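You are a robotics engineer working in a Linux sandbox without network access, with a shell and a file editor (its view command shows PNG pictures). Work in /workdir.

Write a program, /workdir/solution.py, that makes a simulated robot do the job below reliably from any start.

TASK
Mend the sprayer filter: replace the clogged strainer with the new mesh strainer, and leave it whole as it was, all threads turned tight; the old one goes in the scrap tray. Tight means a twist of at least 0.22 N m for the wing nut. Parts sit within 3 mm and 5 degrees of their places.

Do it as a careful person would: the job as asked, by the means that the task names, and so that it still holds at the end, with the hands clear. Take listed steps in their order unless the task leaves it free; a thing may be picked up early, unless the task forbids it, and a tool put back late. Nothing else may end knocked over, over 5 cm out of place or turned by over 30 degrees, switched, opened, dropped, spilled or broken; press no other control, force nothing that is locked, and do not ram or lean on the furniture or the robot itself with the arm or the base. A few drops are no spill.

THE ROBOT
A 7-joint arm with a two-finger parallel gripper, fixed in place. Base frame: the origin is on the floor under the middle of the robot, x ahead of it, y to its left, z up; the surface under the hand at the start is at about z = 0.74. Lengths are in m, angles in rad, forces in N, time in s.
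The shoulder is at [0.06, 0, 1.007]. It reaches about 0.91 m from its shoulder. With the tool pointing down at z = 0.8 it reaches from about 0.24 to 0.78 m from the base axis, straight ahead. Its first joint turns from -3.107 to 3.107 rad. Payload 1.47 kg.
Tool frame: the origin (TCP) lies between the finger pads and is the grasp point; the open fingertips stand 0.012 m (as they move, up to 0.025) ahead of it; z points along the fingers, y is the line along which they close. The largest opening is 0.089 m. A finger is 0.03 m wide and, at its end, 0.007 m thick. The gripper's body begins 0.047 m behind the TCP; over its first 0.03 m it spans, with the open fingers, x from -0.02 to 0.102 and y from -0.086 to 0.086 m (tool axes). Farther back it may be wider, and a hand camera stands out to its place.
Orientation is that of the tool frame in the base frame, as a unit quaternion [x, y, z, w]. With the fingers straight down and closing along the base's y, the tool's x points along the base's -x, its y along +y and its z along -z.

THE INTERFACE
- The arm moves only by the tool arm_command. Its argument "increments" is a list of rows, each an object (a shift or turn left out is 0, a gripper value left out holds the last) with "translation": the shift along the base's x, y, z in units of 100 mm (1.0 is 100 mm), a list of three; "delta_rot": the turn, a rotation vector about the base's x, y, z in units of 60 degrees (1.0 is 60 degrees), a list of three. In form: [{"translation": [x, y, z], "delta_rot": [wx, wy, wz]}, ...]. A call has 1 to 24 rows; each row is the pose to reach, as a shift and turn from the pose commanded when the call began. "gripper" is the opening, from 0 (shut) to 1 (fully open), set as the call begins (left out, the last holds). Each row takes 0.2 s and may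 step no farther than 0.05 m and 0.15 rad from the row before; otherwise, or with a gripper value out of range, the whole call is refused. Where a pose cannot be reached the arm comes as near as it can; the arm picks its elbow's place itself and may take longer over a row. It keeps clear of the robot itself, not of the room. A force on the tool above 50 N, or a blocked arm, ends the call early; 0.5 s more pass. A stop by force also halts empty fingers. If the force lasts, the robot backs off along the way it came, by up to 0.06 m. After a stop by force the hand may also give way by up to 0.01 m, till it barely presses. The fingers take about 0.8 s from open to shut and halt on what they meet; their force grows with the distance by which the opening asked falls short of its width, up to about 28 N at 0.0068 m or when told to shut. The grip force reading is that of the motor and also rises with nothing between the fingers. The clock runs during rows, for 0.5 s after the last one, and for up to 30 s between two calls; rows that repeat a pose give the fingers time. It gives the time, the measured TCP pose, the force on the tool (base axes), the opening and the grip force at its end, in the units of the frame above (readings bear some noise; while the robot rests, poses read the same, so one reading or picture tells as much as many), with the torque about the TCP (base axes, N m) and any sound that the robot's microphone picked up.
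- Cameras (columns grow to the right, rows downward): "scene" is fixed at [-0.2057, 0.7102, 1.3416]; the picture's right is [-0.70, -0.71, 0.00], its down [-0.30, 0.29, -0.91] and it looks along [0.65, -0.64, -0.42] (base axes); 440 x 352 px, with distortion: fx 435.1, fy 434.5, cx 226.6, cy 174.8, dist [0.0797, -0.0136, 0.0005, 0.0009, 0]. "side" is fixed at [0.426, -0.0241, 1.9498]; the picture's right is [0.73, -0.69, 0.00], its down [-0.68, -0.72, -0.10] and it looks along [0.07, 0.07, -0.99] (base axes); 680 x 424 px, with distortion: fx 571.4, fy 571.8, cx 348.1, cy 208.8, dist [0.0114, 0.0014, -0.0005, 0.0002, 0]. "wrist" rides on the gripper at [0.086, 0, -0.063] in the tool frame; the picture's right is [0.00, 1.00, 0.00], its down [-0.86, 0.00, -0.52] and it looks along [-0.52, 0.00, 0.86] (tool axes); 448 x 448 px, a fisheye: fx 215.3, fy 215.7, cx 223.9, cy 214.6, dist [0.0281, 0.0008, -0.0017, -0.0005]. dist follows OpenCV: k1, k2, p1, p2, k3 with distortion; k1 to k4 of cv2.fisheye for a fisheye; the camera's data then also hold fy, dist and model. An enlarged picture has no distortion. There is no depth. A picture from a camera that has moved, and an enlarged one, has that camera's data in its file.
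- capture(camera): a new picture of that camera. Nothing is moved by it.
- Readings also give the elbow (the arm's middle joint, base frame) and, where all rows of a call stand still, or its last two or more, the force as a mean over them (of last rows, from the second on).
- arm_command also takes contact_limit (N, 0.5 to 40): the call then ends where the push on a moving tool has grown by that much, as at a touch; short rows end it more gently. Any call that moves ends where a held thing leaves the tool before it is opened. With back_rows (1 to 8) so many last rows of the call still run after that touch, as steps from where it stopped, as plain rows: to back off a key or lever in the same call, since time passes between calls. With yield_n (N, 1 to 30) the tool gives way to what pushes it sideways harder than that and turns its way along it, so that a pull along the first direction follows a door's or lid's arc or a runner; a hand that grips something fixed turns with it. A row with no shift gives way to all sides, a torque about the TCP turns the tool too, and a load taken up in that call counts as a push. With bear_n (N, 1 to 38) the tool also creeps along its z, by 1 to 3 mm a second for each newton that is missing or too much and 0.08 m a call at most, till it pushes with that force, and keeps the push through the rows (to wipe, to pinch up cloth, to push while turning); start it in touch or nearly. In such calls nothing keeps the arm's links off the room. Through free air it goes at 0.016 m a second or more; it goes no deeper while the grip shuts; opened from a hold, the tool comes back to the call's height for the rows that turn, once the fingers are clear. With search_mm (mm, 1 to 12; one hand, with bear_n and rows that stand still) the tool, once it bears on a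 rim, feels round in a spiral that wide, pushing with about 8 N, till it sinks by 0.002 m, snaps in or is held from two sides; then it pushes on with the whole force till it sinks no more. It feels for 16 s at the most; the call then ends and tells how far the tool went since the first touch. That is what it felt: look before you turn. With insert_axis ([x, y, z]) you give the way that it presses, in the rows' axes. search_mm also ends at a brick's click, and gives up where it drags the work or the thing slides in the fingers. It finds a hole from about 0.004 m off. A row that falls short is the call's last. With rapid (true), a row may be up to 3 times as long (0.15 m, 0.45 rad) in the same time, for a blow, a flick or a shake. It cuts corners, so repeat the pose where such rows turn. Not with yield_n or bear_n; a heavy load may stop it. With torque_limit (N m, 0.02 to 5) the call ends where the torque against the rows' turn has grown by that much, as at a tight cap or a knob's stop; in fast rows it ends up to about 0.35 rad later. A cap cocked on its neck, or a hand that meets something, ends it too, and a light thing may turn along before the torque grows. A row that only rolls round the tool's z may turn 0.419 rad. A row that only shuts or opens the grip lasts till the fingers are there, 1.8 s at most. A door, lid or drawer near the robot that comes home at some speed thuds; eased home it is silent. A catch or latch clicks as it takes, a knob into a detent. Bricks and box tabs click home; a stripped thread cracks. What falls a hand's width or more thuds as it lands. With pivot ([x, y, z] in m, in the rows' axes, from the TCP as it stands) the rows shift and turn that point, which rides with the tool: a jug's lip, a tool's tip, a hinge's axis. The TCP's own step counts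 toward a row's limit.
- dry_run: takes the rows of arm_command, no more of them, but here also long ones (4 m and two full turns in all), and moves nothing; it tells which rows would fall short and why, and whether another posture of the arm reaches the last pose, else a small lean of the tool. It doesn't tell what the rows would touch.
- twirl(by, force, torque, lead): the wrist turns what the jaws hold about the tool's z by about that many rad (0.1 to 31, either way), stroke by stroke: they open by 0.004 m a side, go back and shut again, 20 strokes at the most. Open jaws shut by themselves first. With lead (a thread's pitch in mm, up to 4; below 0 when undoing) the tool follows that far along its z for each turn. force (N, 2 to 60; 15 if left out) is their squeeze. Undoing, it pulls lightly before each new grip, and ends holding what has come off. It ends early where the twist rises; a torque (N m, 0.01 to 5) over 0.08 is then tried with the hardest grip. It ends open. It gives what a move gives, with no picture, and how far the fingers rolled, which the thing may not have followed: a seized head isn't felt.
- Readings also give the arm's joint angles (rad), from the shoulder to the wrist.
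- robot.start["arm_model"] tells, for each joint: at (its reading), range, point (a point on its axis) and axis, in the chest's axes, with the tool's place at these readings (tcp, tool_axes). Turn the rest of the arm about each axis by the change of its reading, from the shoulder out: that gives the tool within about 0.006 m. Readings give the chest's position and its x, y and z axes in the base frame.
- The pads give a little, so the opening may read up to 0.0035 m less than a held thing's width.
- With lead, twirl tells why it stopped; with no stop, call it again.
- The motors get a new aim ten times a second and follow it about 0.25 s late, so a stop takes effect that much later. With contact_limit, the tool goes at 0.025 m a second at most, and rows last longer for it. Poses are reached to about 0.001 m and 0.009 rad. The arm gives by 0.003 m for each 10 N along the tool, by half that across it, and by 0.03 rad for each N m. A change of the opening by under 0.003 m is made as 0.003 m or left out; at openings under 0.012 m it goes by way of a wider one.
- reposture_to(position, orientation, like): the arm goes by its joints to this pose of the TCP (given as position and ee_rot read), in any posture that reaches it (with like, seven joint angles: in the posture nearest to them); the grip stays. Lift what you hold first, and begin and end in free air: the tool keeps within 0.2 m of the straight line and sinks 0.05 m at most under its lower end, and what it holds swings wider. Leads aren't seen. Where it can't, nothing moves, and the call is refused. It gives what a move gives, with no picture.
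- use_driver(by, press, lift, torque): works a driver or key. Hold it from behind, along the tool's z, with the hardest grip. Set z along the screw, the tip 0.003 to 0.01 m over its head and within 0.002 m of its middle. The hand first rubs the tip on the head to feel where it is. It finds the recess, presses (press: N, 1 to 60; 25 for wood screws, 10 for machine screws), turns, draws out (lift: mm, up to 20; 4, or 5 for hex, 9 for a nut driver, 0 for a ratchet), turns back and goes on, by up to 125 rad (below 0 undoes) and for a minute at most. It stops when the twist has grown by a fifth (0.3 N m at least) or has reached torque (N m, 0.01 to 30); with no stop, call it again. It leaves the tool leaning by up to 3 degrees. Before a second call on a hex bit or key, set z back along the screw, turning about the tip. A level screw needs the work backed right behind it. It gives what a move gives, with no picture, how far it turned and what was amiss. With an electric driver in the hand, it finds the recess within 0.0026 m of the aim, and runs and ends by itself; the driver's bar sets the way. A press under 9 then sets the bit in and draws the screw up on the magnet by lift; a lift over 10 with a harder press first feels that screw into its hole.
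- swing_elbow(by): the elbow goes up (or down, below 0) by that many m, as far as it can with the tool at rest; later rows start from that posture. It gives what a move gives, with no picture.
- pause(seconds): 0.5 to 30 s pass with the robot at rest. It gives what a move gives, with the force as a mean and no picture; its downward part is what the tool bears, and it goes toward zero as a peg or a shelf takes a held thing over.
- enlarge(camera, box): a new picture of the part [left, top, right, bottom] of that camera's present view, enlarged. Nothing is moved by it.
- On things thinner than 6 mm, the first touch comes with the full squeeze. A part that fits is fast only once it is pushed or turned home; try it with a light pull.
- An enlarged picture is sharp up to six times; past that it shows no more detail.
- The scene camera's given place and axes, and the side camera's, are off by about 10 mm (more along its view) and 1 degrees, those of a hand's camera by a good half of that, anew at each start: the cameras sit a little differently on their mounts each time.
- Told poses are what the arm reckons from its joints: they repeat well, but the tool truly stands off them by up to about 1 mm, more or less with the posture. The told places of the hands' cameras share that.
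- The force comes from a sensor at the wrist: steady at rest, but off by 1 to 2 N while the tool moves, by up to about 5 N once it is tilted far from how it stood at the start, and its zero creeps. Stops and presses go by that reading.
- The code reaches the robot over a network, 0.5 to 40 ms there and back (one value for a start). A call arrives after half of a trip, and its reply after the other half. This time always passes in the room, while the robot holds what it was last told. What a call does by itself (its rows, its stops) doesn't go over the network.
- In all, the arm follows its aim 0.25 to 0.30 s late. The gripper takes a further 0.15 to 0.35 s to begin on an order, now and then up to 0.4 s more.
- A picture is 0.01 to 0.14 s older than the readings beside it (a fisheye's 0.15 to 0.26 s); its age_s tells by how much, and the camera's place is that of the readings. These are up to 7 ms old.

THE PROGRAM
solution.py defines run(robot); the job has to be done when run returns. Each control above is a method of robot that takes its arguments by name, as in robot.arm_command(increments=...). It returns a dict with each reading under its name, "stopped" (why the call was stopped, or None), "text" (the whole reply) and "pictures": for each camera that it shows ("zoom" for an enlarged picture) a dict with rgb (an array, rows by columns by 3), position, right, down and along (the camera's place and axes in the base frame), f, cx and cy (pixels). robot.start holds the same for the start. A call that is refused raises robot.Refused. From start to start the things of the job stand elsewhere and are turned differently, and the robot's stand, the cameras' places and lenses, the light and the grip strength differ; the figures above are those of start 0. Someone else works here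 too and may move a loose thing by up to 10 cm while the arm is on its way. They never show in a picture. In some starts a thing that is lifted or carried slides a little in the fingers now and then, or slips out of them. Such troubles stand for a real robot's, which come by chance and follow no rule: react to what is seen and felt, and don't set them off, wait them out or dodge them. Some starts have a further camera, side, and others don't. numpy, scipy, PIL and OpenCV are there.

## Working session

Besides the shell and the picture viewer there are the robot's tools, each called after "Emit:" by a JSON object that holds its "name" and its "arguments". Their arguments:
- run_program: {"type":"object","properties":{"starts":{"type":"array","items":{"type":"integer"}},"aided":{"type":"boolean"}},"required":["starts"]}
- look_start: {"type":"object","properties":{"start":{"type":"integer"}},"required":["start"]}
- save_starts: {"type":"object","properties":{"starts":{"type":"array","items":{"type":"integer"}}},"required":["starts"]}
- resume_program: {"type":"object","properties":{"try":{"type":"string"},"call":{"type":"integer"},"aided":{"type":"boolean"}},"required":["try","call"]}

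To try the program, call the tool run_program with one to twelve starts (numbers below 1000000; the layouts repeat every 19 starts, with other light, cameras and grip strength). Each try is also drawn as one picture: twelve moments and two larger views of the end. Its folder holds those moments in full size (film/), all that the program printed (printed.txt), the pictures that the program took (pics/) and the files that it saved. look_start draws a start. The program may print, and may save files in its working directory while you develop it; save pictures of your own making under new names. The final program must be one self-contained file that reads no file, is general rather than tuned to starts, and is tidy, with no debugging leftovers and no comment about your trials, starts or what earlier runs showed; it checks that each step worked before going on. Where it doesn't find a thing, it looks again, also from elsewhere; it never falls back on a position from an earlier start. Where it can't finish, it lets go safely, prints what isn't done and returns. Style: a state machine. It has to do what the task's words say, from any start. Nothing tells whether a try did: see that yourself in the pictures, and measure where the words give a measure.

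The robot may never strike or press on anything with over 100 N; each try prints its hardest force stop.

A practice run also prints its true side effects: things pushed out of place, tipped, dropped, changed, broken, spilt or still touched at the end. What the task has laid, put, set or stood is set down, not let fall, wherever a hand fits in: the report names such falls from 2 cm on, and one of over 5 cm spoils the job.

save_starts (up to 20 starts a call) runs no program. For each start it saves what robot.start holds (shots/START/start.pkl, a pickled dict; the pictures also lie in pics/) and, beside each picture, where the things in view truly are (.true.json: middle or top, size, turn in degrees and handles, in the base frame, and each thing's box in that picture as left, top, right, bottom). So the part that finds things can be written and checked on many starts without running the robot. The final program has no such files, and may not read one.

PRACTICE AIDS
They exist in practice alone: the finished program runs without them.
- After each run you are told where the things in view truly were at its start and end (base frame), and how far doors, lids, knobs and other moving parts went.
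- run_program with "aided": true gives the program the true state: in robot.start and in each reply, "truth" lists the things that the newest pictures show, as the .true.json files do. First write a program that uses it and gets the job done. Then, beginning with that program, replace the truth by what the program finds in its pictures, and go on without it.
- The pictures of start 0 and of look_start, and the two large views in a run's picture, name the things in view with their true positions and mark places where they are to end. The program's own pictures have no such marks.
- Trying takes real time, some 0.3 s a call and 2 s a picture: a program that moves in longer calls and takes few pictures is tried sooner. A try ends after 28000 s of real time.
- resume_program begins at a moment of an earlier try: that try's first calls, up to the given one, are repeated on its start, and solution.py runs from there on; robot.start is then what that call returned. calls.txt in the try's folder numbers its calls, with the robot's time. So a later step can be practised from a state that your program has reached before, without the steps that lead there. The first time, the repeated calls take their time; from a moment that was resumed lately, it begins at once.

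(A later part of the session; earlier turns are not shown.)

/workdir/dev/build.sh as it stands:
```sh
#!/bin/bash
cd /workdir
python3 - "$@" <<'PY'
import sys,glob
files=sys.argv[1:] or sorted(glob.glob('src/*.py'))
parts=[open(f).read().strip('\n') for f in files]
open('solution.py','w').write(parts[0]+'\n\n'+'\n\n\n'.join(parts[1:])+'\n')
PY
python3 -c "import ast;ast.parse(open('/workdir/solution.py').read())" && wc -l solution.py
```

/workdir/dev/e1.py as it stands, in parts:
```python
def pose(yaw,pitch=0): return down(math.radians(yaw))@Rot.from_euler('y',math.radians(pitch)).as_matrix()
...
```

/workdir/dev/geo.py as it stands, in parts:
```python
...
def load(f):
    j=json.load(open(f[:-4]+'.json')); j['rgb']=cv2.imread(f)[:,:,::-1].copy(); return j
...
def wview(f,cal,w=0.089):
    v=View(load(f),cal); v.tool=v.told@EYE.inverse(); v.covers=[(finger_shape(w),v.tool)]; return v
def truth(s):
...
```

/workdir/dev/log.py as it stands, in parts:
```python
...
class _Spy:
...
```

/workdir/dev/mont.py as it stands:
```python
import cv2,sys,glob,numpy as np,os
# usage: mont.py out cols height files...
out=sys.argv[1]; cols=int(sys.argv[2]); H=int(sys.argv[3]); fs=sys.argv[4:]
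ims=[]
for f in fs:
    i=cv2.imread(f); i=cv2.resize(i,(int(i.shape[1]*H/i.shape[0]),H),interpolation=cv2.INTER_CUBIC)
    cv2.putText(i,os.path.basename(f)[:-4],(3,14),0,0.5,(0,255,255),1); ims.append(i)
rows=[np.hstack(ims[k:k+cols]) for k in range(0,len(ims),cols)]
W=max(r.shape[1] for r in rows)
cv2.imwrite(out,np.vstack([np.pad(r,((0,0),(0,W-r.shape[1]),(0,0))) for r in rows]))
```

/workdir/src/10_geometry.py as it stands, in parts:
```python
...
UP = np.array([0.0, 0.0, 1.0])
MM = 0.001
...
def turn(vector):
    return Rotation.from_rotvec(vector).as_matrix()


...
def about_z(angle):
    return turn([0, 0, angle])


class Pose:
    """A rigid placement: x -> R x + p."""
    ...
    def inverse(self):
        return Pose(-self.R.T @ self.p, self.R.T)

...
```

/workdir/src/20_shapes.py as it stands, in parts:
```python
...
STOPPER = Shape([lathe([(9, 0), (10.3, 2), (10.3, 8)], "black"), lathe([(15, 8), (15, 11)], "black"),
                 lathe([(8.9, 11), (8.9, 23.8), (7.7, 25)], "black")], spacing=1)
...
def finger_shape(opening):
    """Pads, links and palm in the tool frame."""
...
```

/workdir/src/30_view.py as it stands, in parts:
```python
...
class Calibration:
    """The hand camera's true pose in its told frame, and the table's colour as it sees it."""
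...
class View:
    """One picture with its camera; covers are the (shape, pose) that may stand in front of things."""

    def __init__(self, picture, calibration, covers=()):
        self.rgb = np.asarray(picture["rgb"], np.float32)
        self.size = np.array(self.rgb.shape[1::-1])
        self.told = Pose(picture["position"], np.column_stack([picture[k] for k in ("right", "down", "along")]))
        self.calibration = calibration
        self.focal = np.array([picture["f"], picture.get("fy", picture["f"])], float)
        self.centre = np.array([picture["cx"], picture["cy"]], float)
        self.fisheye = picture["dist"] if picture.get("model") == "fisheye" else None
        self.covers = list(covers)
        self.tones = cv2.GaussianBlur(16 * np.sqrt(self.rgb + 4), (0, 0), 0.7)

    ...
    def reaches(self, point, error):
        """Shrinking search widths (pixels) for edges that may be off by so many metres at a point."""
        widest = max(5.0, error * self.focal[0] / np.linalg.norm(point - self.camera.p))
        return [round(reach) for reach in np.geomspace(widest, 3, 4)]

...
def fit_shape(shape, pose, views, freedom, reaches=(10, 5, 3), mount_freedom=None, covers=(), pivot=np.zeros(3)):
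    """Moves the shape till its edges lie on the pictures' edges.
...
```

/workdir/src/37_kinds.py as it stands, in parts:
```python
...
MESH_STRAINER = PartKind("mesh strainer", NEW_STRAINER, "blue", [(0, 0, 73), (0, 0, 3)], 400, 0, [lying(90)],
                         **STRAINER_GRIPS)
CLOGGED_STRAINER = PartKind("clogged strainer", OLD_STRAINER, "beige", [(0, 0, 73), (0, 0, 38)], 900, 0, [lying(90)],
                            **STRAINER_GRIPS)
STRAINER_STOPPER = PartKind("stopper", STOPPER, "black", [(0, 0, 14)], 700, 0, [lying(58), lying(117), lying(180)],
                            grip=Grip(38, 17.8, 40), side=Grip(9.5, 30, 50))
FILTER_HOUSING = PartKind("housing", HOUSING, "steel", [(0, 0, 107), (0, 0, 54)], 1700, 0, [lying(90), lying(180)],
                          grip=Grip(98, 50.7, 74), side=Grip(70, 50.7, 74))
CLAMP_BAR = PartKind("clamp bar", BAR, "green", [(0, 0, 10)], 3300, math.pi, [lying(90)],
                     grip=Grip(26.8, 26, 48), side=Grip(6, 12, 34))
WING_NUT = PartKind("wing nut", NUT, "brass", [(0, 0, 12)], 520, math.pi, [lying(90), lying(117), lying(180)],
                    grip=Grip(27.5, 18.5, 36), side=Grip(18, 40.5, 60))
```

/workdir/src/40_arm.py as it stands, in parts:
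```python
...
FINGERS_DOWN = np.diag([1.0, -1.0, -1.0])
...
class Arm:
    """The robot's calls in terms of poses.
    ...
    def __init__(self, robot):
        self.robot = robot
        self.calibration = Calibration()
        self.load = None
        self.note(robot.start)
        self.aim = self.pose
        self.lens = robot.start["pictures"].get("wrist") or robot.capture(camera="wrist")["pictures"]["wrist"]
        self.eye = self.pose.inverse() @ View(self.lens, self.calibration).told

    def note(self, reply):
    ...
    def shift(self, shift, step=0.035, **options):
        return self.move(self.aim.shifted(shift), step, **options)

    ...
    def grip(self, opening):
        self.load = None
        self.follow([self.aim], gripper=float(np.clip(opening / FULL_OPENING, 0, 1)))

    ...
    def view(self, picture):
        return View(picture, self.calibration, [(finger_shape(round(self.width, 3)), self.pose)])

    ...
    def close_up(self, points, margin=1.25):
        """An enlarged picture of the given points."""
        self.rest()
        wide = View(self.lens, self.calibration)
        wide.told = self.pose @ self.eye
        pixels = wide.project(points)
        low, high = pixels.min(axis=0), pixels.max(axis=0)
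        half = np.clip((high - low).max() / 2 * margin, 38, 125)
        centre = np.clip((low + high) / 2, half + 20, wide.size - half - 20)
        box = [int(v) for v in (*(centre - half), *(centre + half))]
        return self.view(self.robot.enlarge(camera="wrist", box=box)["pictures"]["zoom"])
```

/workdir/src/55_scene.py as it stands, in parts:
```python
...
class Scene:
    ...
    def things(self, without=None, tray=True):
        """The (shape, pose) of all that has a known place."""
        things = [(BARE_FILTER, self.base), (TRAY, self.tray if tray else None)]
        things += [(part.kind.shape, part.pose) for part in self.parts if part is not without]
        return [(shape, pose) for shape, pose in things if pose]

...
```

View /workdir/runs/019_start0/film.png

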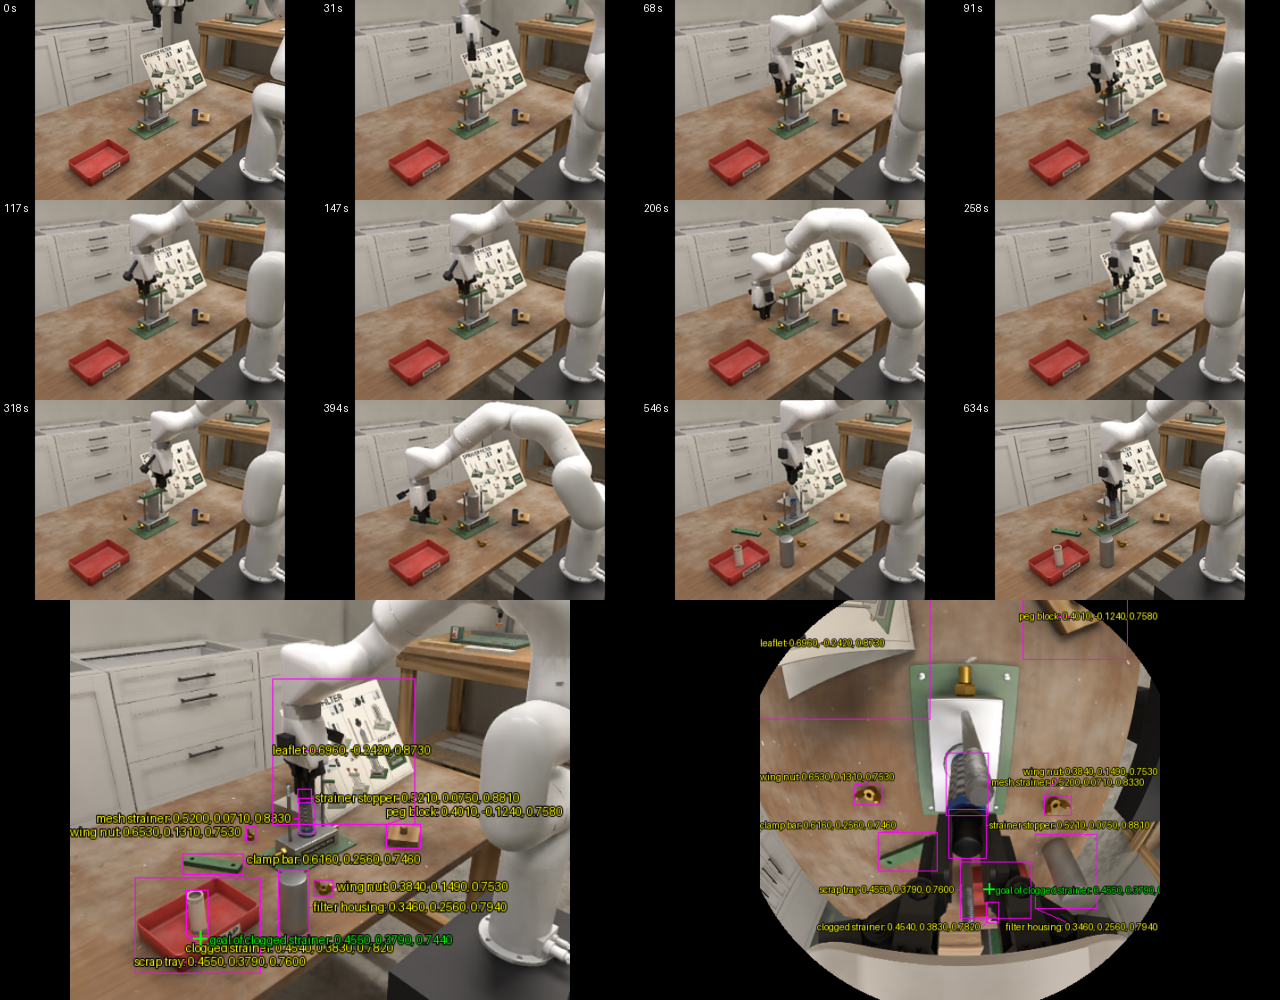

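```bash
cd /workdir && sed -n '/STATE PICK mesh/,$p' runs/019_start0/printed.txt | cut -c1-150 | head -100; ls runs/019_start0/pics | tr '\n' ' '
```

```text
STATE PICK mesh strainer #360
   #361 t485 arm_c18 (397.8 -66.7 860.2 y-19.7 t0.3) F [ 0.   0.4 -0.2] Tz 0.01 w50.1 {'gripper': 0.563}  
   #362 t486 pause (397.9 -66.4 860.1 y-19.6 t0.3) F [-0.06  0.39 -0.25] Tz 0.02 w50.1 {'seconds': 0.5}  
   #363 enlarge
  SIGHT mesh strainer loose (397.2 -66.5 739.5 y5.9 t0.0) d(tool) [-0.16  0.52 -0.38] dyaw 2.8 sup 0.72 q 0.72 True
   #364 t487 arm_c1 (397.6 -66.9 860.0 y-16.8 t0.3) F [-0.1  0.3 -0.2] Tz 0.01 w50.1   
   #365 t487 arm_c1 (396.8 -66.0 861.6 y-16.8 t0.3) F [-0.4  0.3  0.1] Tz 0.0 w50.1   
   #366 t488 arm_c1 (397.6 -66.9 860.3 y-16.8 t0.3) F [-0.2  0.3 -0.2] Tz 0.01 w50.1   
   #367 t489 arm_c1 (397.4 -66.9 860.1 y-16.8 t0.3) F [-0.3  0.3 -0.2] Tz 0.01 w50.1   
   #368 t491 arm_c10 (396.5 -65.9 822.5 y-16.7 t0.2) F [ 0.1  0.3 -0.1] Tz 0.01 w50.1 {'contact_limit': 5}  
   #369 t493 arm_c1 (397.0 -66.9 823.4 y-16.7 t0.1) F [-0.08  0.26 -0.12] Tz 0.01 w27.6 {'gripper': 0.0}  
   #370 t494 arm_c3 (397.1 -66.6 843.3 y-16.7 t0.2) F [-0.3  0.1 -0.5] Tz 0.0 w27.6   
   #371 t495 pause (397.2 -66.6 843.0 y-16.7 t0.1) F [-0.22  0.2  -0.5 ] Tz 0.0 w27.6 {'seconds': 0.5}  
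   #372 enlarge
  HOLD mesh strainer d [-0.9   0.04 -0.83] rot [-0.6  -0.69 -0.72] sup 0.81
STATE FIT mesh strainer #372
   #373 t498 arm_c12 (520.6 72.0 1025.3 y-90.2 t0.4) F [-0.2  0.6 -0.2] Tz 0.01 w27.3   
   #374 t499 pause (520.1 71.6 1024.9 y-90.0 t0.4) F [-0.28  0.2  -0.42] Tz 0.01 w27.3 {'seconds': 0.5}  
   #375 enlarge
  HOLD mesh strainer d [-2.23 -0.23 -0.98] rot [-0.56 -0.75 -0.8 ] sup 0.80
   #376 t500 arm_c1 (520.5 71.7 1013.4 y-90.0 t0.2) F [-0.3  0.2 -0.2] Tz 0.0 w27.3   
   #377 t504 arm_c18 (520.8 71.7 927.2 y-90.0 t0.2) F [ 0.   0.2 -0.3] Tz 0.02 w27.3 {'contact_limit': 5}  
   #378 t504 arm_c1 (520.7 71.7 927.2 y-90.0 t0.2) F [-0.1   0.27 -0.18] Tz 0.02 w27.3   
   #379 t505 arm_c1 (520.9 71.8 928.3 y-90.0 t0.2) F [-0.2  0.4 -0.2] Tz 0.02 w27.3   
   #380 t506 arm_c1 (520.8 71.8 928.2 y-90.0 t0.2) F [ 0.   0.4 -0.3] Tz 0.02 w27.3   
   #381 t507 pause (520.8 71.8 928.2 y-90.0 t0.2) F [-0.07  0.27 -0.26] Tz 0.02 w27.3 {'seconds': 0.5}  
   #382 t509 arm_c21 (520.9 71.3 916.9 y-90.0 t0.2) F [-0.1  0.2 -0.2] Tz 0.01 w27.3 {'contact_limit': 3} stopped in row 8: the force on the tool chan
   #383 t510 arm_c1 (520.3 71.8 915.2 y-90.2 t0.3) F [ 0.1 -0.9  0.2] Tz 0.02 w27.3   
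   #384 t511 pause (520.3 71.9 915.2 y-90.0 t0.4) F [ 0.13 -1.24  0.19] Tz 0.02 w27.3 {'seconds': 0.5}  
   #385 t515 arm_c21 (519.9 71.0 882.3 y-90.0 t0.3) F [-0.2 -1.  -0.3] Tz 0.01 w27.3 {'contact_limit': 3} stopped in row 18: the force on the tool cha
   #386 t516 arm_c1 (520.8 71.1 880.4 y-90.2 t0.1) F [-1.2 -1.8  0.5] Tz 0.01 w27.3   
   #387 t517 pause (520.8 71.2 880.4 y-90.2 t0.1) F [-1.16 -2.02  0.52] Tz 0.01 w27.3 {'seconds': 0.5}  
   #388 t518 arm_c4 (520.7 71.1 877.1 y-90.0 t0.3) F [-0.8 -0.6 -0.2] Tz 0.01 w27.3 {'contact_limit': 3} stopped in row 4: the force on the tool chang
   #389 t519 arm_c1 (520.6 72.6 876.8 y-90.0 t0.1) F [-0.51 -0.32 -0.05] Tz 0.01 w50.4 {'gripper': 0.563}  
   #390 t521 arm_c4 (520.1 72.1 914.6 y-90.0 t0.1) F [ 0.   0.4 -0.2] Tz 0.0 w50.4   
   #391 t522 arm_c1 (520.1 72.1 914.6 y-90.0 t0.1) F [-0.1   0.39 -0.19] Tz 0.01 w0.0 {'gripper': 0.0}  
   #392 t523 arm_c3 (520.8 72.1 903.4 y-90.0 t0.2) F [-0.5  0.3  0. ] Tz 0.01 w0.0 {'contact_limit': 4}  
   #393 t525 arm_c10 (521.0 71.7 894.3 y-90.0 t0.3) F [-0.1  0.3  0.4] Tz 0.01 w0.0 {'contact_limit': 3} stopped in row 8: the force on the tool chang
   #394 t526 arm_c1 (520.3 71.5 924.2 y-90.0 t0.3) F [-0.2  0.3  0.3] Tz 0.0 w0.0   
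  TOUCH 0.2
STATE CHOOSE mesh strainer #394
STATE PICK stopper #394
   #395 t530 arm_c19 (383.3 59.6 809.3 y37.9 t0.4) F [-0.1  0.2 -0.1] Tz 0.01 w39.9 {'gripper': 0.45}  
   #396 t532 pause (383.1 59.8 809.6 y37.9 t0.3) F [-0.09  0.3   0.08] Tz 0.01 w39.9 {'seconds': 0.5}  
   #397 enlarge
  SIGHT stopper loose (383.6 59.4 739.9 y-119.8 t0.0) d(tool) [ 0.15  0.21 -0.  ] dyaw -0.0 sup 0.00 q 0.00 False
   #398 capture
  SEARCH stopper ('(332.7 130.3 739.9 y1.9 t0.0)', 0.95)
STATE PICK stopper #398
   #399 t533 arm_c3 (332.2 130.0 809.5 y24.7 t0.1) F [-0.4  0.1 -0.1] Tz 0.01 w39.9 {'gripper': 0.45}  
   #400 t534 pause (332.5 130.0 809.4 y24.8 t0.1) F [-0.27  0.37 -0.09] Tz 0.01 w39.9 {'seconds': 0.5}  
   #401 enlarge
  SIGHT stopper loose (333.8 130.2 740.8 y2.1 t0.0) d(tool) [ 0.97  0.53 -0.82] dyaw 0.3 sup 0.79 q 0.79 True
   #402 t535 arm_c1 (333.2 130.7 810.5 y24.8 t0.1) F [-0.2  0.6  0. ] Tz 0.01 w39.9   
   #403 t535 arm_c1 (334.0 130.1 810.5 y24.8 t0.1) F [-0.5  0.5 -0.1] Tz 0.01 w39.9   
   #404 t536 arm_c1 (333.9 129.9 811.4 y24.8 t0.1) F [-0.2  0.4 -0.1] Tz 0.01 w39.9   
   #405 t537 arm_c1 (333.9 129.9 810.5 y24.8 t0.1) F [-0.5  0.2  0. ] Tz 0.01 w39.9   
   #406 t539 arm_c9 (334.1 130.3 778.7 y24.8 t0.1) F [-0.3  0.5  0.1] Tz 0.02 w39.9 {'contact_limit': 5}  
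   #407 t540 arm_c1 (334.0 130.2 778.6 y24.8 t0.1) F [-0.2   0.6   0.01] Tz 0.02 w17.7 {'gripper': 0.0}  
   #408 t542 arm_c3 (333.8 130.1 798.4 y24.8 t0.1) F [-0.5  0.2 -0.4] Tz 0.01 w17.7   
   #409 t543 pause (333.8 130.1 798.6 y24.8 t0.1) F [-0.45  0.24 -0.28] Tz 0.01 w17.7 {'seconds': 0.5}  
   #410 enlarge
  HOLD stopper d [ 0.34 -0.46 -0.18] rot [0.03 0.39 0.02] sup 0.68
STATE FIT stopper #410
   #411 t546 arm_c16 (521.5 70.4 980.5 y-89.7 t0.3) F [-0.3  0.2  0.1] Tz 0.01 w17.7   
   #412 t548 pause (521.1 70.7 980.0 y-89.6 t0.3) F [-0.31  0.26 -0.22] Tz 0.01 w17.7 {'seconds': 0.5}  
   #413 enlarge
  HOLD stopper d [-1.4  -1.07 -0.31] rot [0.06 0.29 0.01] sup 0.69
   #414 t548 arm_c1 (521.4 70.5 967.9 y-89.6 t0.2) F [-0.3  0.4 -0.4] Tz 0.02 w17.7   
   #415 t549 arm_c1 (520.2 71.2 968.0 y-90.1 t0.5) F [-0.3  0.4  0. ] Tz 0.01 w17.7   
   #416 t550 arm_c1 (521.1 70.5 969.0 y-90.2 t0.3) F [-0.4  0.4  0. ] Tz 0.02 w17.7   
   #417 t550 arm_c1 (520.9 70.7 967.7 y-89.7 t0.4) F [0.  0.5 0. ] Tz 0.01 w17.7   
   #418 t553 arm_c12 (521.0 70.0 911.7 y-89.7 t0.4) F [-0.1  0.3 -0.4] Tz 0.01 w17.7 {'contact_limit': 5}  
   #419 t554 arm_c1 (520.9 70.0 911.6 y-89.7 t0.4) F [-0.17  0.25 -0.37] Tz 0.01 w17.7   
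   #420 t555 arm_c1 (520.1 70.8 911.6 y-90.2 t0.2) F [-0.2  0.3  0. ] Tz 0.02 w17.7   
   #421 t556 arm_c1 (521.4 70.9 911.4 y-90.2 t0.2) F [-0.3  0.3 -0.1] Tz 0.02 w17.7   
   #422 t556 arm_c1 (520.8 70.0 912.7 y-90.2 t0.2) F [-0.2  0.4 -0.1] Tz 0.01 w17.7   
   #423 t557 pause (520.9 70.1 912.6 y-90.2 t0.2) F [-0.2   0.34 -0.1 ] Tz 0.01 w17.7 {'seconds': 0.5}  
   #424 t559 arm_c9 (521.1 69.7 904.6 y-90.2 t0.2) F [-0.4  0.2  0.4] Tz 0.02 w17.7 {'contact_limit': 3} stopped in row 7: the force on the tool chang
   #425 t560 arm_c1 (521.0 70.2 904.5 y-90.2 t0.3) F [-0.5 -0.3  3.3] Tz 0.01 w17.7   
   #426 t561 pause (520.9 70.3 904.6 y-90.2 t0.3) F [-0.41 -0.23  3.19] Tz 0.02 w17.7 {'seconds': 0.5}  
   #427 t562 arm_c1 (520.8 70.4 906.4 y-90.2 t0.2) F [-0.4  0.7 -0.2] Tz 0.02 w17.7   
   #428 t562 arm_c1 (521.6 71.1 906.5 y-89.7 t0.3) F [-0.6  0.1  0.2] Tz 0.02 w17.7   
   #429 t563 arm_c1 (520.5 70.7 906.5 y-90.0 t0.5) F [-0.6  0.3 -0.4] Tz 0.01 w17.7   
   #430 t564 arm_c1 (522.4 70.3 907.0 y-89.9 t0.4) F [-0.2  0.3  0. ] Tz 0.02 w17.7   
   #431 t565 arm_c1 (521.5 71.1 906.7 y-89.9 t0.4) F [0.  0.5 0.2] Tz 0.02 w17.7   
   #432 t566 arm_c6 (521.2 70.8 904.7 y-89.8 t0.3) F [-0.2  0.3  0.3] Tz 0.02 w17.7 {'contact_limit': 3} stopped in row 3: the force on the tool chang
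   #433 t566 arm_c1 (521.7 70.7 904.6 y-89.8 t0.4) F [-0.9 -0.2  3.3] Tz 0.02 w17.7   
   #434 t568 pause (521.7 70.7 904.6 y-89.8 t0.4) F [-0.68 -0.14  3.3 ] Tz 0.02 w17.7 {'seconds': 0.5}  
   #435 t568 arm_c1 (520.9 71.3 906.5 y-89.8 t0.3) F [0.1 0.4 0.2] Tz 0.01 w17.7   
   #436 t569 arm_c1 (519.5 71.0 906.7 y-89.8 t0.3) F [-0.2  0.5 -0.2] Tz 0.01 w17.7   
   #437 t570 arm_c1 (520.4 71.7 906.6 y-89.8 t0.3) F [-0.3  0.1  0.1] Tz 0.01 w17.7   
   #438 t570 arm_c1 (520.3 71.7 906.6 y-89.8 t0.3) F [-0.1  0.2  0.2] Tz 0.01 w17.7   
   #439 t571 arm_c1 (520.3 70.3 906.5 y-89.9 t0.4) F [0.  0.3 0. ] Tz 0.01 w17.7   
   #440 t572 arm_c6 (520.9 70.2 904.5 y-89.9 t0.4) F [-0.5  0.5  0.5] Tz 0.02 w17.7 {'contact_limit': 3} stopped in row 4: the force on the tool chang
   #441 t573 arm_c1 (520.6 70.7 904.4 y-89.8 t0.3) F [-0.7  0.   3.4] Tz 0.01 w17.7   
   #442 t574 pause (520.6 70.8 904.4 y-89.8 t0.3) F [-0.6   0.02  3.32] Tz 0.01 w17.7 {'seconds': 0.5}  
   #443 t575 arm_c1 (520.7 70.7 906.4 y-89.8 t0.3) F [-0.3  0.4  0. ] Tz 0.01 w17.7   
   #444 t576 arm_c1 (519.9 70.3 906.2 y-89.9 t0.4) F [-0.2  0.6  0. ] Tz 0.01 w17.7   
   #445 t576 arm_c1 (521.1 68.8 907.4 y-89.9 t0.3) F [-0.1  0.6 -0.1] Tz 0.01 w17.7   
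000_scene.json 000_scene.png 000_side.json 000_side.png 000_wrist.json 000_wrist.png 005_wrist.json 005_wrist.png 008_wrist.json 008_wrist.png 012_wrist.json 012_wrist.png 015_wrist.json 015_wrist.png 019_wrist.json 019_wrist.png 022_wrist.json 022_wrist.png 027_zoom.json 027_zoom.png 032_zoom.json 032_zoom.png 036_zoom.json 036_zoom.png 041_zoom.json 041_zoom.png 051_zoom.json 051_zoom.png 064_zoom.json 064_zoom.png 173_zoom.json 173_zoom.png 176_zoom.json 176_zoom.png 184_zoom.json 184_zoom.png 199_zoom.json 199_zoom.png 315_zoom.json 315_zoom.png 318_zoom.json 318_zoom.png 326_zoom.json 326_zoom.png 335_zoom.json 335_zoom.png 339_zoom.json 339_zoom.png 346_zoom.json 346_zoom.png 356_zoom.json 356_zoom.png 359_zoom.json 359_zoom.png 366_zoom.json 366_zoom.png 376_zoom.json 376_zoom.png 379_zoom.json 379_zoom.png 386_zoom.json 386_zoom.png 396_zoom.json 396_zoom.png 399_zoom.json 399_zoom.png 406_zoom.json 406_zoom.png 416_zoom.json 416_zoom.png 419_zoom.json 419_zoom.png 442_zoom.json 442_zoom.png 443_wrist.json 443_wrist.png 446_zoom.json 446_zoom.png 455_zoom.json 455_zoom.png 459_zoom.json 459_zoom.png 563_wrist.json 563_wrist.png 
```

```bash
cd /workdir && P=runs/019_start0/pics; python3 dev/mont.py dev/a.png 4 400 $P/173_zoom.png $P/176_zoom.png $P/315_zoom.png $P/318_zoom.png $P/416_zoom.png $P/419_zoom.png $P/455_zoom.png $P/459_zoom.png; for k in 173 176 416 419 455 459; do cat $P/${k}_zoom.json; echo; done; sed -n '/^STATE UNSCREW/,/^STATE CHOOSE/p' runs/019_start0/printed.txt | cut -c1-130 | sed -n '1,22p;92,120p'
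```

```text
{"position": [0.4999, 0.2029, 1.0353], "right": [0.9688, 0.2479, -0.0033], "down": [0.2136, -0.8282, 0.5182], "along": [0.1258, -0.5026, -0.8553], "f": 835.6, "cx": 198.7, "cy": -44.5, "age_s": 0.201}
{"position": [0.7395, 0.1319, 0.8897], "right": [0.0047, -1.0, -0.0068], "down": [-0.8582, -0.0075, 0.5133], "along": [-0.5133, 0.0034, -0.8582], "f": 831.1, "cx": 198.8, "cy": -36.4, "age_s": 0.187}
{"position": [0.4802, -0.0913, 0.9055], "right": [-0.2877, -0.9578, -0.0034], "down": [-0.8202, 0.2446, 0.5172], "along": [-0.4946, 0.1516, -0.8559], "f": 524.1, "cx": 203.6, "cy": 136.6, "age_s": 0.191}
{"position": [0.5205, -0.0142, 1.0871], "right": [-1.0, 0.0007, -0.003], "down": [-0.001, 0.8524, 0.5228], "along": [0.003, 0.5228, -0.8524], "f": 524.1, "cx": 206.7, "cy": 135.2, "age_s": 0.186}
{"position": [0.413, 0.1668, 0.8611], "right": [0.42, -0.9075, -0.0023], "down": [-0.7765, -0.3607, 0.5168], "along": [-0.4698, -0.2153, -0.8561], "f": 1164.5, "cx": 194.0, "cy": -24.2, "age_s": 0.202}
{"position": [0.5224, -0.0148, 1.0427], "right": [-1.0, -0.0065, -0.0009], "down": [-0.006, 0.8568, 0.5155], "along": [-0.0026, 0.5155, -0.8569], "f": 1148.7, "cx": 197.4, "cy": -23.9, "age_s": 0.205}
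STATE UNSCREW wing nut #39
   #40 t63 arm_c3 (521.0 118.4 976.1 y-89.6 t0.1) F [ 0.2 -0.3  0. ] Tz 0.0 w50.4 {'gripper': 0.563}  
   #41 t64 pause (520.9 119.2 976.0 y-89.6 t0.1) F [ 0.11 -0.16 -0.15] Tz 0.0 w50.4 {'seconds': 0.5}  
   #42 enlarge
  SIGHT wing nut seated (521.1 118.2 906.6 y-89.9 t0.2) d(tool) [ 0.74 -0.37 -0.67] dyaw 0.0 sup 0.74 q 0.74 True
   #43 t64 arm_c1 (520.7 119.2 977.2 y-89.6 t0.1) F [ 0.1  0.  -0.2] Tz 0.0 w50.4   
   #44 t67 arm_c11 (520.6 119.0 934.0 y-89.6 t0.1) F [ 0.1  0.1 -0.4] Tz 0.01 w50.4 {'contact_limit': 5}  
   #45 t68 arm_c1 (520.6 119.0 934.0 y-89.6 t0.1) F [ 0.07  0.16 -0.3 ] Tz 0.01 w50.4   
   #46 t70 arm_c1 (520.1 118.8 934.0 y-89.6 t0.2) F [-1.03  0.13 -0.03] Tz 0.0 w18.9 {'gripper': 0.0}  
   #47 t72 arm_c9 (520.5 117.2 934.7 y104.4 t0.3) F [-2.6 -2.2  0.2] Tz -0.03 w18.9   
   #48 t73 arm_c1 (521.0 119.4 934.6 y104.8 t0.1) F [-1.22 -0.97  0.23] Tz 0.0 w50.1 {'gripper': 0.563}  
   #49 t78 arm_c21 (520.4 118.9 974.3 y-52.2 t0.2) F [ 0.1  0.3 -0.1] Tz 0.01 w50.1 {'gripper': 0.563}  
   #50 t79 arm_c3 (520.5 118.9 978.0 y-75.3 t0.2) F [ 0.1  0.1 -0.3] Tz 0.0 w50.1 {'gripper': 0.563}  
   #51 t80 pause (520.4 118.9 977.8 y-75.2 t0.2) F [ 0.06  0.07 -0.27] Tz 0.0 w50.1 {'seconds': 0.5}  
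   #52 enlarge
  SIGHT wing nut seated (521.3 118.0 907.5 y103.8 t0.3) d(tool) [ 0.24 -0.13 -0.3 ] dyaw -0.6 sup 0.72 q 0.72 True
   #53 t81 arm_c1 (520.4 118.8 977.8 y-76.0 t0.2) F [ 0.1  0.3 -0.1] Tz -0.01 w50.1   
   #54 t84 arm_c11 (520.8 118.6 935.3 y-76.0 t0.2) F [ 0.  -0.1  0. ] Tz 0.01 w50.1 {'contact_limit': 5}  
   #55 t84 arm_c1 (520.7 118.6 935.2 y-76.0 t0.2) F [-0.07 -0.04 -0.03] Tz 0.01 w50.1   
   #56 t86 arm_c1 (520.0 118.5 935.0 y-76.0 t0.2) F [-1.38 -0.33  0.27] Tz 0.01 w18.9 {'gripper': 0.0}  
   #57 t88 arm_c8 (520.3 117.9 935.5 y104.5 t0.2) F [-2.7 -1.7  1. ] Tz -0.03 w18.9   
   #58 t89 arm_c1 (521.0 118.8 935.8 y104.5 t0.2) F [-0.63 -0.51  0.12] Tz 0.0 w50.1 {'gripper': 0.563}  
   #128 t178 arm_c1 (520.4 119.3 940.8 y-75.0 t0.3) F [-0.4  0.1 -0.2] Tz 0.0 w50.1   
   #129 t179 arm_c1 (520.5 119.2 940.8 y-75.0 t0.3) F [-0.4  0.  -0.3] Tz 0.0 w50.1   
   #130 t180 arm_c1 (521.4 118.4 940.7 y-75.0 t0.3) F [-0.6  0.1 -0.1] Tz 0.0 w50.1   
   #131 t181 arm_c1 (520.0 118.0 940.6 y-75.0 t0.0) F [-2.21 -0.34  0.32] Tz 0.0 w18.9 {'gripper': 0.0}  
   #132 t183 arm_c8 (520.3 118.3 940.9 y104.7 t0.4) F [-3.9 -1.1  0.9] Tz -0.02 w18.9   
   #133 t184 arm_c1 (520.3 118.3 940.9 y104.6 t0.5) F [-2.4 -0.3 -7.9] Tz 0.05 w18.9   
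   #134 t184 arm_c1 (520.3 118.3 940.9 y104.6 t0.5) F [-6.2 -1.2 -0.2] Tz 0.04 w18.9   
   #135 t186 arm_c1 (520.3 118.3 940.9 y104.6 t0.5) F [-0.64 -0.22 -0.45] Tz 0.01 w49.5 {'gripper': 0.563}  
   #136 t189 arm_c8 (521.0 118.5 941.0 y-75.3 t0.3) F [-0.3  0.  -0.2] Tz 0.01 w49.5   
   #137 t189 arm_c1 (521.0 118.6 941.0 y-75.2 t0.3) F [-0.19  0.   -0.26] Tz 0.0 w49.5   
   #138 t190 arm_c1 (521.0 118.6 941.0 y-75.2 t0.3) F [-0.2  0.1 -0.3] Tz 0.0 w49.5   
   #139 t191 arm_c1 (520.4 119.2 942.4 y-75.2 t0.3) F [-0.3  0.2  0.2] Tz 0.0 w49.5   
   #140 t192 arm_c1 (521.0 118.8 940.8 y-75.2 t0.3) F [-0.3  0.2  0. ] Tz 0.0 w49.5   
   #141 t193 arm_c1 (519.9 118.4 939.9 y-75.2 t0.2) F [-2.   -0.21  0.37] Tz 0.02 w18.9 {'gripper': 0.0}  
   #142 t195 arm_c8 (520.5 118.3 941.4 y104.5 t0.3) F [-1.9 -1.6 -0.2] Tz 0.0 w18.3   
   #143 t196 arm_c1 (520.4 118.2 945.4 y104.4 t0.3) F [-0.8 -0.3 -0.8] Tz 0.0 w18.3   
   #144 t197 arm_c3 (520.1 118.5 973.3 y104.3 t0.2) F [-0.2  0.2 -0.5] Tz 0.0 w18.3   
   #145 t198 pause (520.1 118.7 973.0 y104.3 t0.2) F [-0.25  0.04 -0.37] Tz -0.01 w18.3 {'seconds': 0.5}  
   #146 enlarge
  HOLD wing nut d [-1.18 -0.23  0.2 ] rot [-0.16  0.    2.81] sup 0.38
STATE PARK wing nut #146
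   #147 t202 arm_c15 (652.9 131.4 826.2 y0.2 t0.5) F [-0.1  0.5 -0.6] Tz 0.01 w18.3   
   #148 t203 pause (652.7 131.2 826.5 y0.3 t0.5) F [-0.26  0.3  -0.49] Tz 0.01 w18.3 {'seconds': 0.5}  
   #149 enlarge
  HOLD wing nut d [ 2.02 -0.94 -1.94] rot [ 0.16  1.01 -1.29] sup 0.36
   #150 t206 arm_c11 (652.8 130.7 772.4 y0.3 t0.5) F [-0.1  0.3 -0.3] Tz 0.01 w18.3 {'contact_limit': 4}  
   #151 t208 arm_c9 (652.3 130.8 766.9 y0.3 t0.5) F [0.2 0.2 0. ] Tz 0.01 w18.3 {'contact_limit': 2.5} stopped in row 6: the force
   #152 t209 arm_c1 (652.3 130.8 766.9 y0.3 t0.5) F [-0.01  0.05 -0.16] Tz 0.01 w35.7 {'gripper': 0.405}  
   #153 t210 arm_c4 (652.5 130.3 810.3 y0.2 t0.5) F [ 0.1  0.3 -0.1] Tz 0.01 w35.7   
```

View /workdir/dev/a.png

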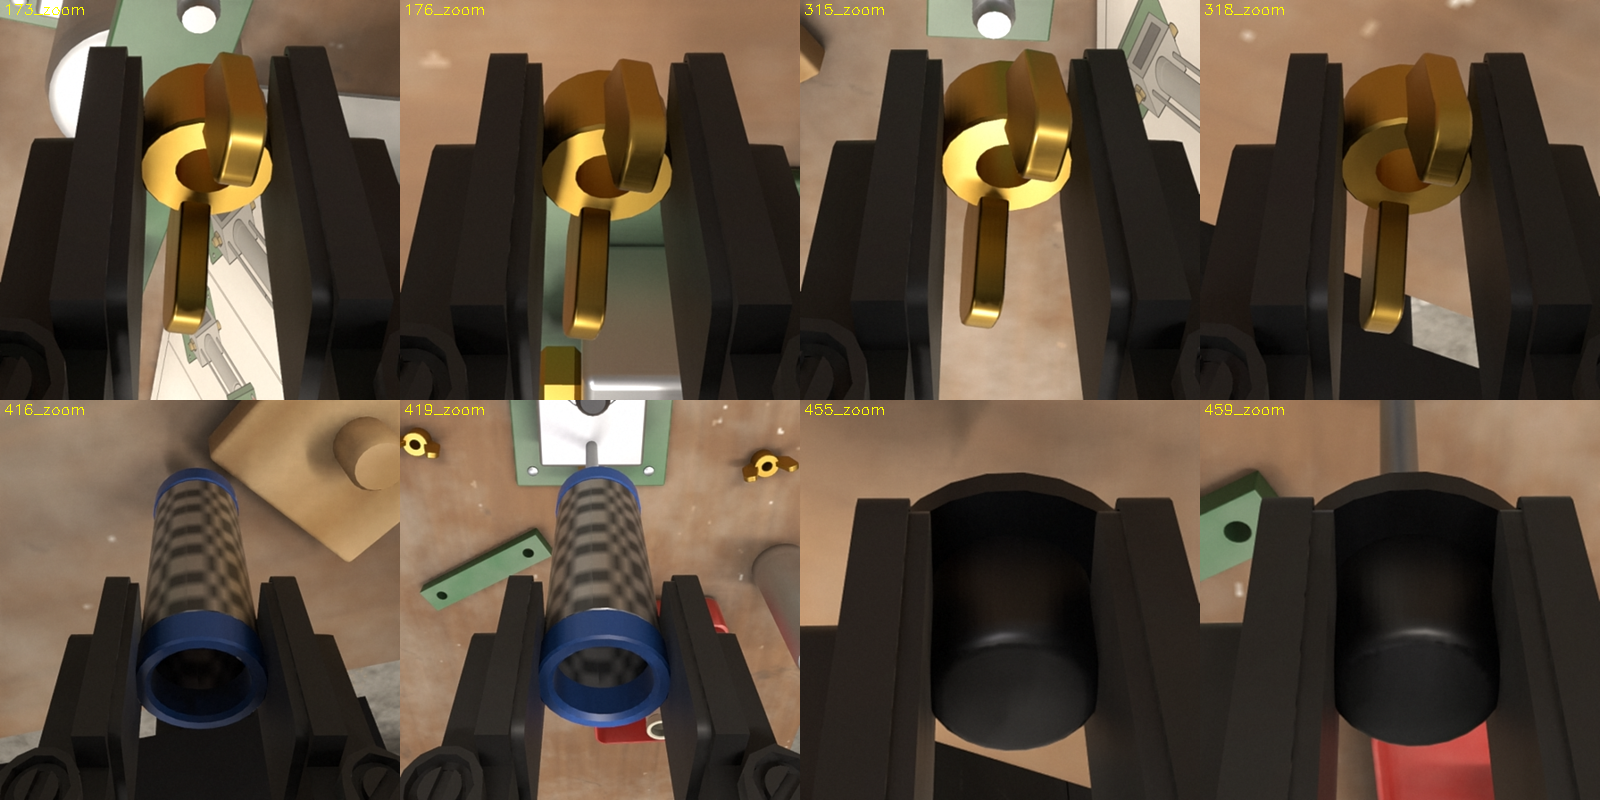

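```bash
cd /workdir && cat > dev/t11.py <<'E'
exec(open('/workdir/dev/geo.py').read())
st=pickle.load(open('shots/0/start.pkl','rb'))
T=Pose(st['position'],Rotation.from_quat(st['ee_rot']).as_matrix())
cal=Calibration(); eye=T.inverse()@View(st['pictures']['wrist'],cal).told
print(eye.p,eye.R)
cal.mount=Pose(np.array([-4.33,3.05,7.71])*MM,turn(np.radians([-0.74,0.06,0.09])))
for kind,ks,w,yaw in((MESH_STRAINER,(416,419),.027,0),(STRAINER_STOPPER,(455,459),.018,0),(WING_NUT,(173,176,315,318),.018,-0.35),(WING_NUT,(173,176,315,318),.018,0.35),(FILTER_HOUSING,(356,359),.051,0),(CLOGGED_STRAINER,(396,399),.028,0),(STRAINER_STOPPER,(376,379),.018,0),(CLAMP_BAR,(335,339),.026,0)):
  for k in ks:
    v=View(load(f'runs/019_start0/pics/{k}_zoom.png'),cal,[(finger_shape(w),Pose())]); tool=v.told@eye.inverse(); v.told=eye
    hold=Pose(UP*kind.grip.height,FINGERS_DOWN@about_z(yaw))
    f=fit_shape(kind.shape,hold,[v],[0.004,0.0003,0.004,0.005,0.08,0.03],v.reaches(UP*0.02,3*MM),pivot=hold.inverse()([0,0,0.018]))
    print(kind.name,k,'tool',(tool.p*1000).round(1),round(math.degrees(tool.yaw),1),round(180-math.degrees(tool.tilt),2),((f.pose.p-hold.p)*1000).round(2),np.degrees(Rotation.from_matrix(f.pose.R@hold.R.T).as_rotvec()).round(1),round(f.support,2))
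E
python3 dev/t11.py; sed -n '1,12p' runs/019_start0/calls.txt | cut -c1-200
```

```text
[ 0.0858  0.0007 -0.0625] [[-0.0002 -0.8559 -0.5171]
 [ 1.     -0.001   0.0012]
 [-0.0016 -0.5171  0.8559]]
mesh strainer 416 tool [398.3 -65.7 843. ] -16.7 0.0 [-0.81  1.48 -1.88] [-0.7 -0.7 -0.4] 0.79
mesh strainer 419 tool [ 521.5   72.  1025.2] -90.0 0.79 [-0.81  1.34 -1.8 ] [-0.7 -0.7 -0.5] 0.8
stopper 455 tool [334.8 131.6 798.6] 24.8 0.45 [-1.54  0.54 -0.26] [-0.   0.3 -0.3] 0.64
stopper 459 tool [522.7  70.9 980. ] -89.6 0.32 [-1.43  0.5  -0.34] [-0.   0.5 -0.3] 0.62
wing nut 173 tool [520.2 119.5 972.9] 104.4 0.0 [-0.65 -0.29 -1.08] [ 0.1 -3.3 -1.7] 0.33
wing nut 176 tool [654.  132.7 826.8] 0.3 0.57 [-0.69 -0.31 -0.8 ] [-0.  -2.9 -2. ] 0.32
wing nut 315 tool [521.1  24.2 973. ] 93.1 0.7 [-2.08 -0.5   1.6 ] [ 0.2 -2.1 -1.9] 0.4
wing nut 318 tool [383.9 150.2 827. ] 30.4 0.0 [ 0.69  0.57 -0.55] [ 0.1 -0.9 -6.8] 0.72
wing nut 173 tool [520.2 119.5 972.9] 104.4 0.0 [ 1.05  0.69 -1.71] [ 0.1  3.4 -0.3] 0.38
wing nut 176 tool [654.  132.7 826.8] 0.3 0.57 [ 1.53  0.5  -2.13] [-0.1  3.6  0.2] 0.28
wing nut 315 tool [521.1  24.2 973. ] 93.1 0.7 [ 1.8   0.67 -1.23] [ 0.1  3.9 -0.2] 0.31
wing nut 318 tool [383.9 150.2 827. ] 30.4 0.0 [ 1.95  0.49 -1.4 ] [0.1 3.9 0.7] 0.26
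housing 356 tool [ 521.1   71.9 1040.6] 90.2 0.17 [-0.93  0.8  -0.15] [-0.1  0.3 -0.3] 0.71
housing 359 tool [348.3 258.3 897.9] 30.2 0.42 [-0.94  0.77 -0.11] [-0.1  0.3 -0.3] 0.73
clogged strainer 396 tool [ 521.4   72.  1026.7] 90.3 0.0 [-1.42 -0.49 -0.68] [ 0.9 -0.8 -0.7] 0.72
clogged strainer 399 tool [456.8 383.5 887.1] 30.1 0.61 [-1.38 -0.51 -0.81] [ 1.  -0.8 -0.9] 0.8
stopper 376 tool [520.5  72.7 980.8] 90.4 0.88 [-1.24  0.66 -0.66] [-0.   0.4 -0.1] 0.64
stopper 379 tool [384.   62.2 838.2] 60.3 0.0 [-1.34  0.59 -0.38] [-0.   0.8  0.1] 0.62
clamp bar 335 tool [519.8  71.7 968.4] 90.2 0.0 [-0.39  0.67 -1.02] [-0.  -0.3  0.1] 0.9
clamp bar 339 tool [616.7 257.8 825.4] 30.2 0.5 [-0.35  0.56 -1.17] [-0.  -0.1  0.1] 0.86
1 3.8 s reposture_to
2 8.2 s arm_command
3 9.2 s pause
4 9.2 s capture
5 11.7 s arm_command
6 12.7 s pause
7 12.7 s capture
8 15.6 s arm_command
9 16.6 s pause
10 16.6 s capture
11 19.3 s arm_command
12 20.3 s pause
```

```bash
cd /workdir && python3 - <<'E'
def sub(f,a,b):
    s=open(f).read(); assert a in s,(f,a); open(f,'w').write(s.replace(a,b,1))
sub('src/30_view.py','''    """One picture with its camera; covers are the (shape, pose) that may stand in front of things."""

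    def __init__(self, picture, calibration, covers=()):''','''    """One picture, its camera's told pose, and the (shape, pose) that may stand in front of things."""

    def __init__(self, picture, told, calibration, covers=()):''')
sub('src/30_view.py','''        self.told = Pose(picture["position"], np.column_stack([picture[k] for k in ("right", "down", "along")]))
        self.calibration = calibration
''','''        self.told, self.calibration = told, calibration
''')
sub('src/40_arm.py','''        self.eye = self.pose.inverse() @ View(self.lens, self.calibration).told
''','''        axes = Rotation.from_matrix(np.column_stack([self.lens[key] for key in ("right", "down", "along")]))
        self.eye = self.pose.inverse() @ Pose(self.lens["position"], axes.as_matrix())
''')
sub('src/40_arm.py','''        return View(picture, self.calibration, [(finger_shape(round(self.width, 3)), self.pose)])''','''        fingers = finger_shape(round(self.width, 3)), self.pose
        return View(picture, self.pose @ self.eye, self.calibration, [fingers])''')
sub('src/40_arm.py','''        wide = View(self.lens, self.calibration)
        wide.told = self.pose @ self.eye
''','''        wide = self.view(self.lens)
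''')
sub('dev/geo.py','''    v=View(load(f),cal); v.tool''','''    j=load(f); v=View(j,Pose(j['position'],np.column_stack([j[k] for k in ('right','down','along')])),cal); v.tool''')
E
cat > dev/e4.py <<'E'
def run(robot):
    r=_Spy(robot); arm=Arm(r); print(robot.start['ee_rot'])
    o=robot.enlarge(camera='wrist',box=[150,100,300,250]); print([k for k in o])
    for ax in (0,1):
        print('axis',ax)
        for sgn in (1,-1):
            for k in range(7):
                arm.shift(np.eye(3)[ax]*0.3*MM*sgn)
    print('press')
    arm.shift(-0.012*UP,0.002,contact_limit=3)
    for k in range(8):
        arm.shift(-1.2*MM*UP)
    arm.close_up(arm.pose(STOPPER.corners+[0,0,0.02]),2)
E
dev/build.sh src/*.py dev/log.py dev/e4.py
```

```text
1530 solution.py
```

Emit:
{"name": "resume_program", "arguments": {"try": "019_start0", "call": 423}}

```text
start 0: the program ran to its end; ended at 586 s after 41 calls; force stops 0; side effects: sf hat is still touched; picture: runs/020_start0/film.png
truly, at the start (base frame, m): mesh strainer middle [0.397, -0.067, 0.778], turned -146.0 degrees; filter housing middle [0.52, 0.07, 0.84], turned -90.0 degrees; clamp bar middle [0.52, 0.07, 0.9], turned -90.0 degrees; wing nut middle [0.52, 0.118, 0.919], turned -90.0 degrees; wing nut middle [0.52, 0.022, 0.919], turned -90.0 degrees; scrap tray top [0.455, 0.379, 0.744], turned -85.0 degrees
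truly, at the end (base frame, m): mesh strainer middle [0.521, 0.071, 0.832], turned 137.0 degrees; strainer stopper middle [0.522, 0.072, 0.876], turned 130.0 degrees; filter housing middle [0.346, 0.256, 0.794], turned -150.0 degrees; clamp bar middle [0.616, 0.256, 0.746], turned -150.0 degrees; wing nut middle [0.653, 0.131, 0.753], turned 169.0 degrees; wing nut middle [0.384, 0.149, 0.753], turned 17.0 degrees; clogged strainer middle [0.454, 0.383, 0.782], turned -150.0 degrees; scrap tray top [0.455, 0.379, 0.744], turned -85.0 degrees; peg block middle [0.401, -0.124, 0.758], turned -56.0 degrees; scrap tray middle [0.455, 0.379, 0.76], turned -85.0 degrees; leaflet middle [0.696, -0.242, 0.873], turned -82.0 degrees
0.2 t0.3) F [-0.6  0.3 -0.1] Tz 0.02 w17.7   
   #13 t566 arm_c1 (521.5 70.9 912.6 y-90.2 t0.3) F [-0.2  0.3  0. ] Tz 0.02 w17.7   
   #14 t567 arm_c1 (520.7 70.0 912.5 y-90.2 t0.3) F [-0.3  0.2  0. ] Tz 0.02 w17.7   
   #15 t568 arm_c1 (520.8 70.2 912.5 y-90.2 t0.3) F [-0.2  0.3  0. ] Tz 0.02 w17.7   
axis 1
   #16 t568 arm_c1 (520.8 70.2 912.5 y-90.2 t0.3) F [-0.2  0.5 -0.1] Tz 0.02 w17.7   
   #17 t569 arm_c1 (520.4 71.3 912.4 y-90.2 t0.3) F [-0.1  0.7 -0.1] Tz 0.01 w17.7   
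   #18 t570 arm_c1 (520.8 71.6 912.3 y-90.2 t0.3) F [-0.2  0.4 -0.1] Tz 0.01 w17.7   
   #19 t570 arm_c1 (520.8 71.5 912.3 y-90.2 t0.3) F [-0.2  0.6 -0.1] Tz 0.01 w17.7   
   #20 t571 arm_c1 (520.8 71.5 912.3 y-90.2 t0.3) F [-0.2  0.4 -0.1] Tz 0.01 w17.7   
   #21 t572 arm_c1 (520.9 72.8 912.4 y-90.2 t0.3) F [-0.3  0.4  0.1] Tz 0.02 w17.7   
   #22 t573 arm_c1 (520.9 72.7 912.4 y-90.2 t0.3) F [-0.3  0.5  0. ] Tz 0.01 w17.7   
   #23 t573 arm_c1 (520.9 72.7 912.4 y-90.2 t0.3) F [-0.2  0.5  0.1] Tz 0.01 w17.7   
   #24 t574 arm_c1 (520.8 71.0 912.2 y-90.2 t0.1) F [-0.2  0.5 -0.1] Tz 0.02 w17.7   
   #25 t575 arm_c1 (520.7 71.1 912.3 y-90.2 t0.3) F [-0.1  0.7 -0.1] Tz 0.02 w17.7   
   #26 t576 arm_c1 (520.7 71.1 912.3 y-90.2 t0.3) F [-0.2  0.6 -0.2] Tz 0.02 w17.7   
   #27 t576 arm_c1 (520.8 71.2 912.3 y-90.2 t0.3) F [-0.2  0.6 -0.1] Tz 0.02 w17.7   
   #28 t577 arm_c1 (520.7 71.1 912.3 y-90.2 t0.3) F [-0.3  0.7 -0.1] Tz 0.02 w17.7   
   #29 t578 arm_c1 (520.9 69.9 912.3 y-90.2 t0.1) F [-0.2  0.7 -0.1] Tz 0.01 w17.7   
press
   #30 t580 arm_c7 (520.2 70.2 904.7 y-90.2 t0.3) F [0.  0.6 0.6] Tz 0.02 w17.7 {'contact_limit': 3} stopped in row 7: the force on the tool changed by as much as was aske 
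   #31 t580 arm_c1 (520.3 70.2 904.6 y-90.2 t0.1) F [-0.2  0.3  2.7] Tz 0.02 w17.7   
   #32 t581 arm_c1 (520.7 70.2 904.5 y-90.2 t0.2) F [-0.5  0.2  4.1] Tz 0.02 w17.7   
   #33 t582 arm_c1 (521.5 70.0 904.2 y-90.2 t0.2) F [-0.7  0.2  5.2] Tz 0.01 w17.7   
   #34 t582 arm_c1 (521.5 70.6 903.2 y-90.2 t0.4) F [-0.8  0.2  5.4] Tz 0.01 w17.7   
   #35 t583 arm_c1 (521.2 70.5 902.7 y-90.2 t0.3) F [-0.6  0.   6.5] Tz 0.01 w17.7   
   #36 t584 arm_c1 (522.1 70.0 902.7 y-90.2 t0.4) F [-1.6  0.1  8.8] Tz 0.01 w17.7   
   #37 t585 arm_c1 (522.2 69.9 902.6 y-90.2 t0.5) F [-2.3 -0.2 10.4] Tz 0.0 w17.7   
   #38 t585 arm_c1 (522.3 69.8 901.9 y-90.2 t0.5) F [-2.5 -0.1 10.7] Tz 0.01 w17.7   
   #39 t586 pause (522.2 69.7 901.8 y-90.2 t0.5) F [-2.46 -0.25 10.79] Tz 0.01 w17.7 {'seconds': 0.5}  
   #40 enlarge
```

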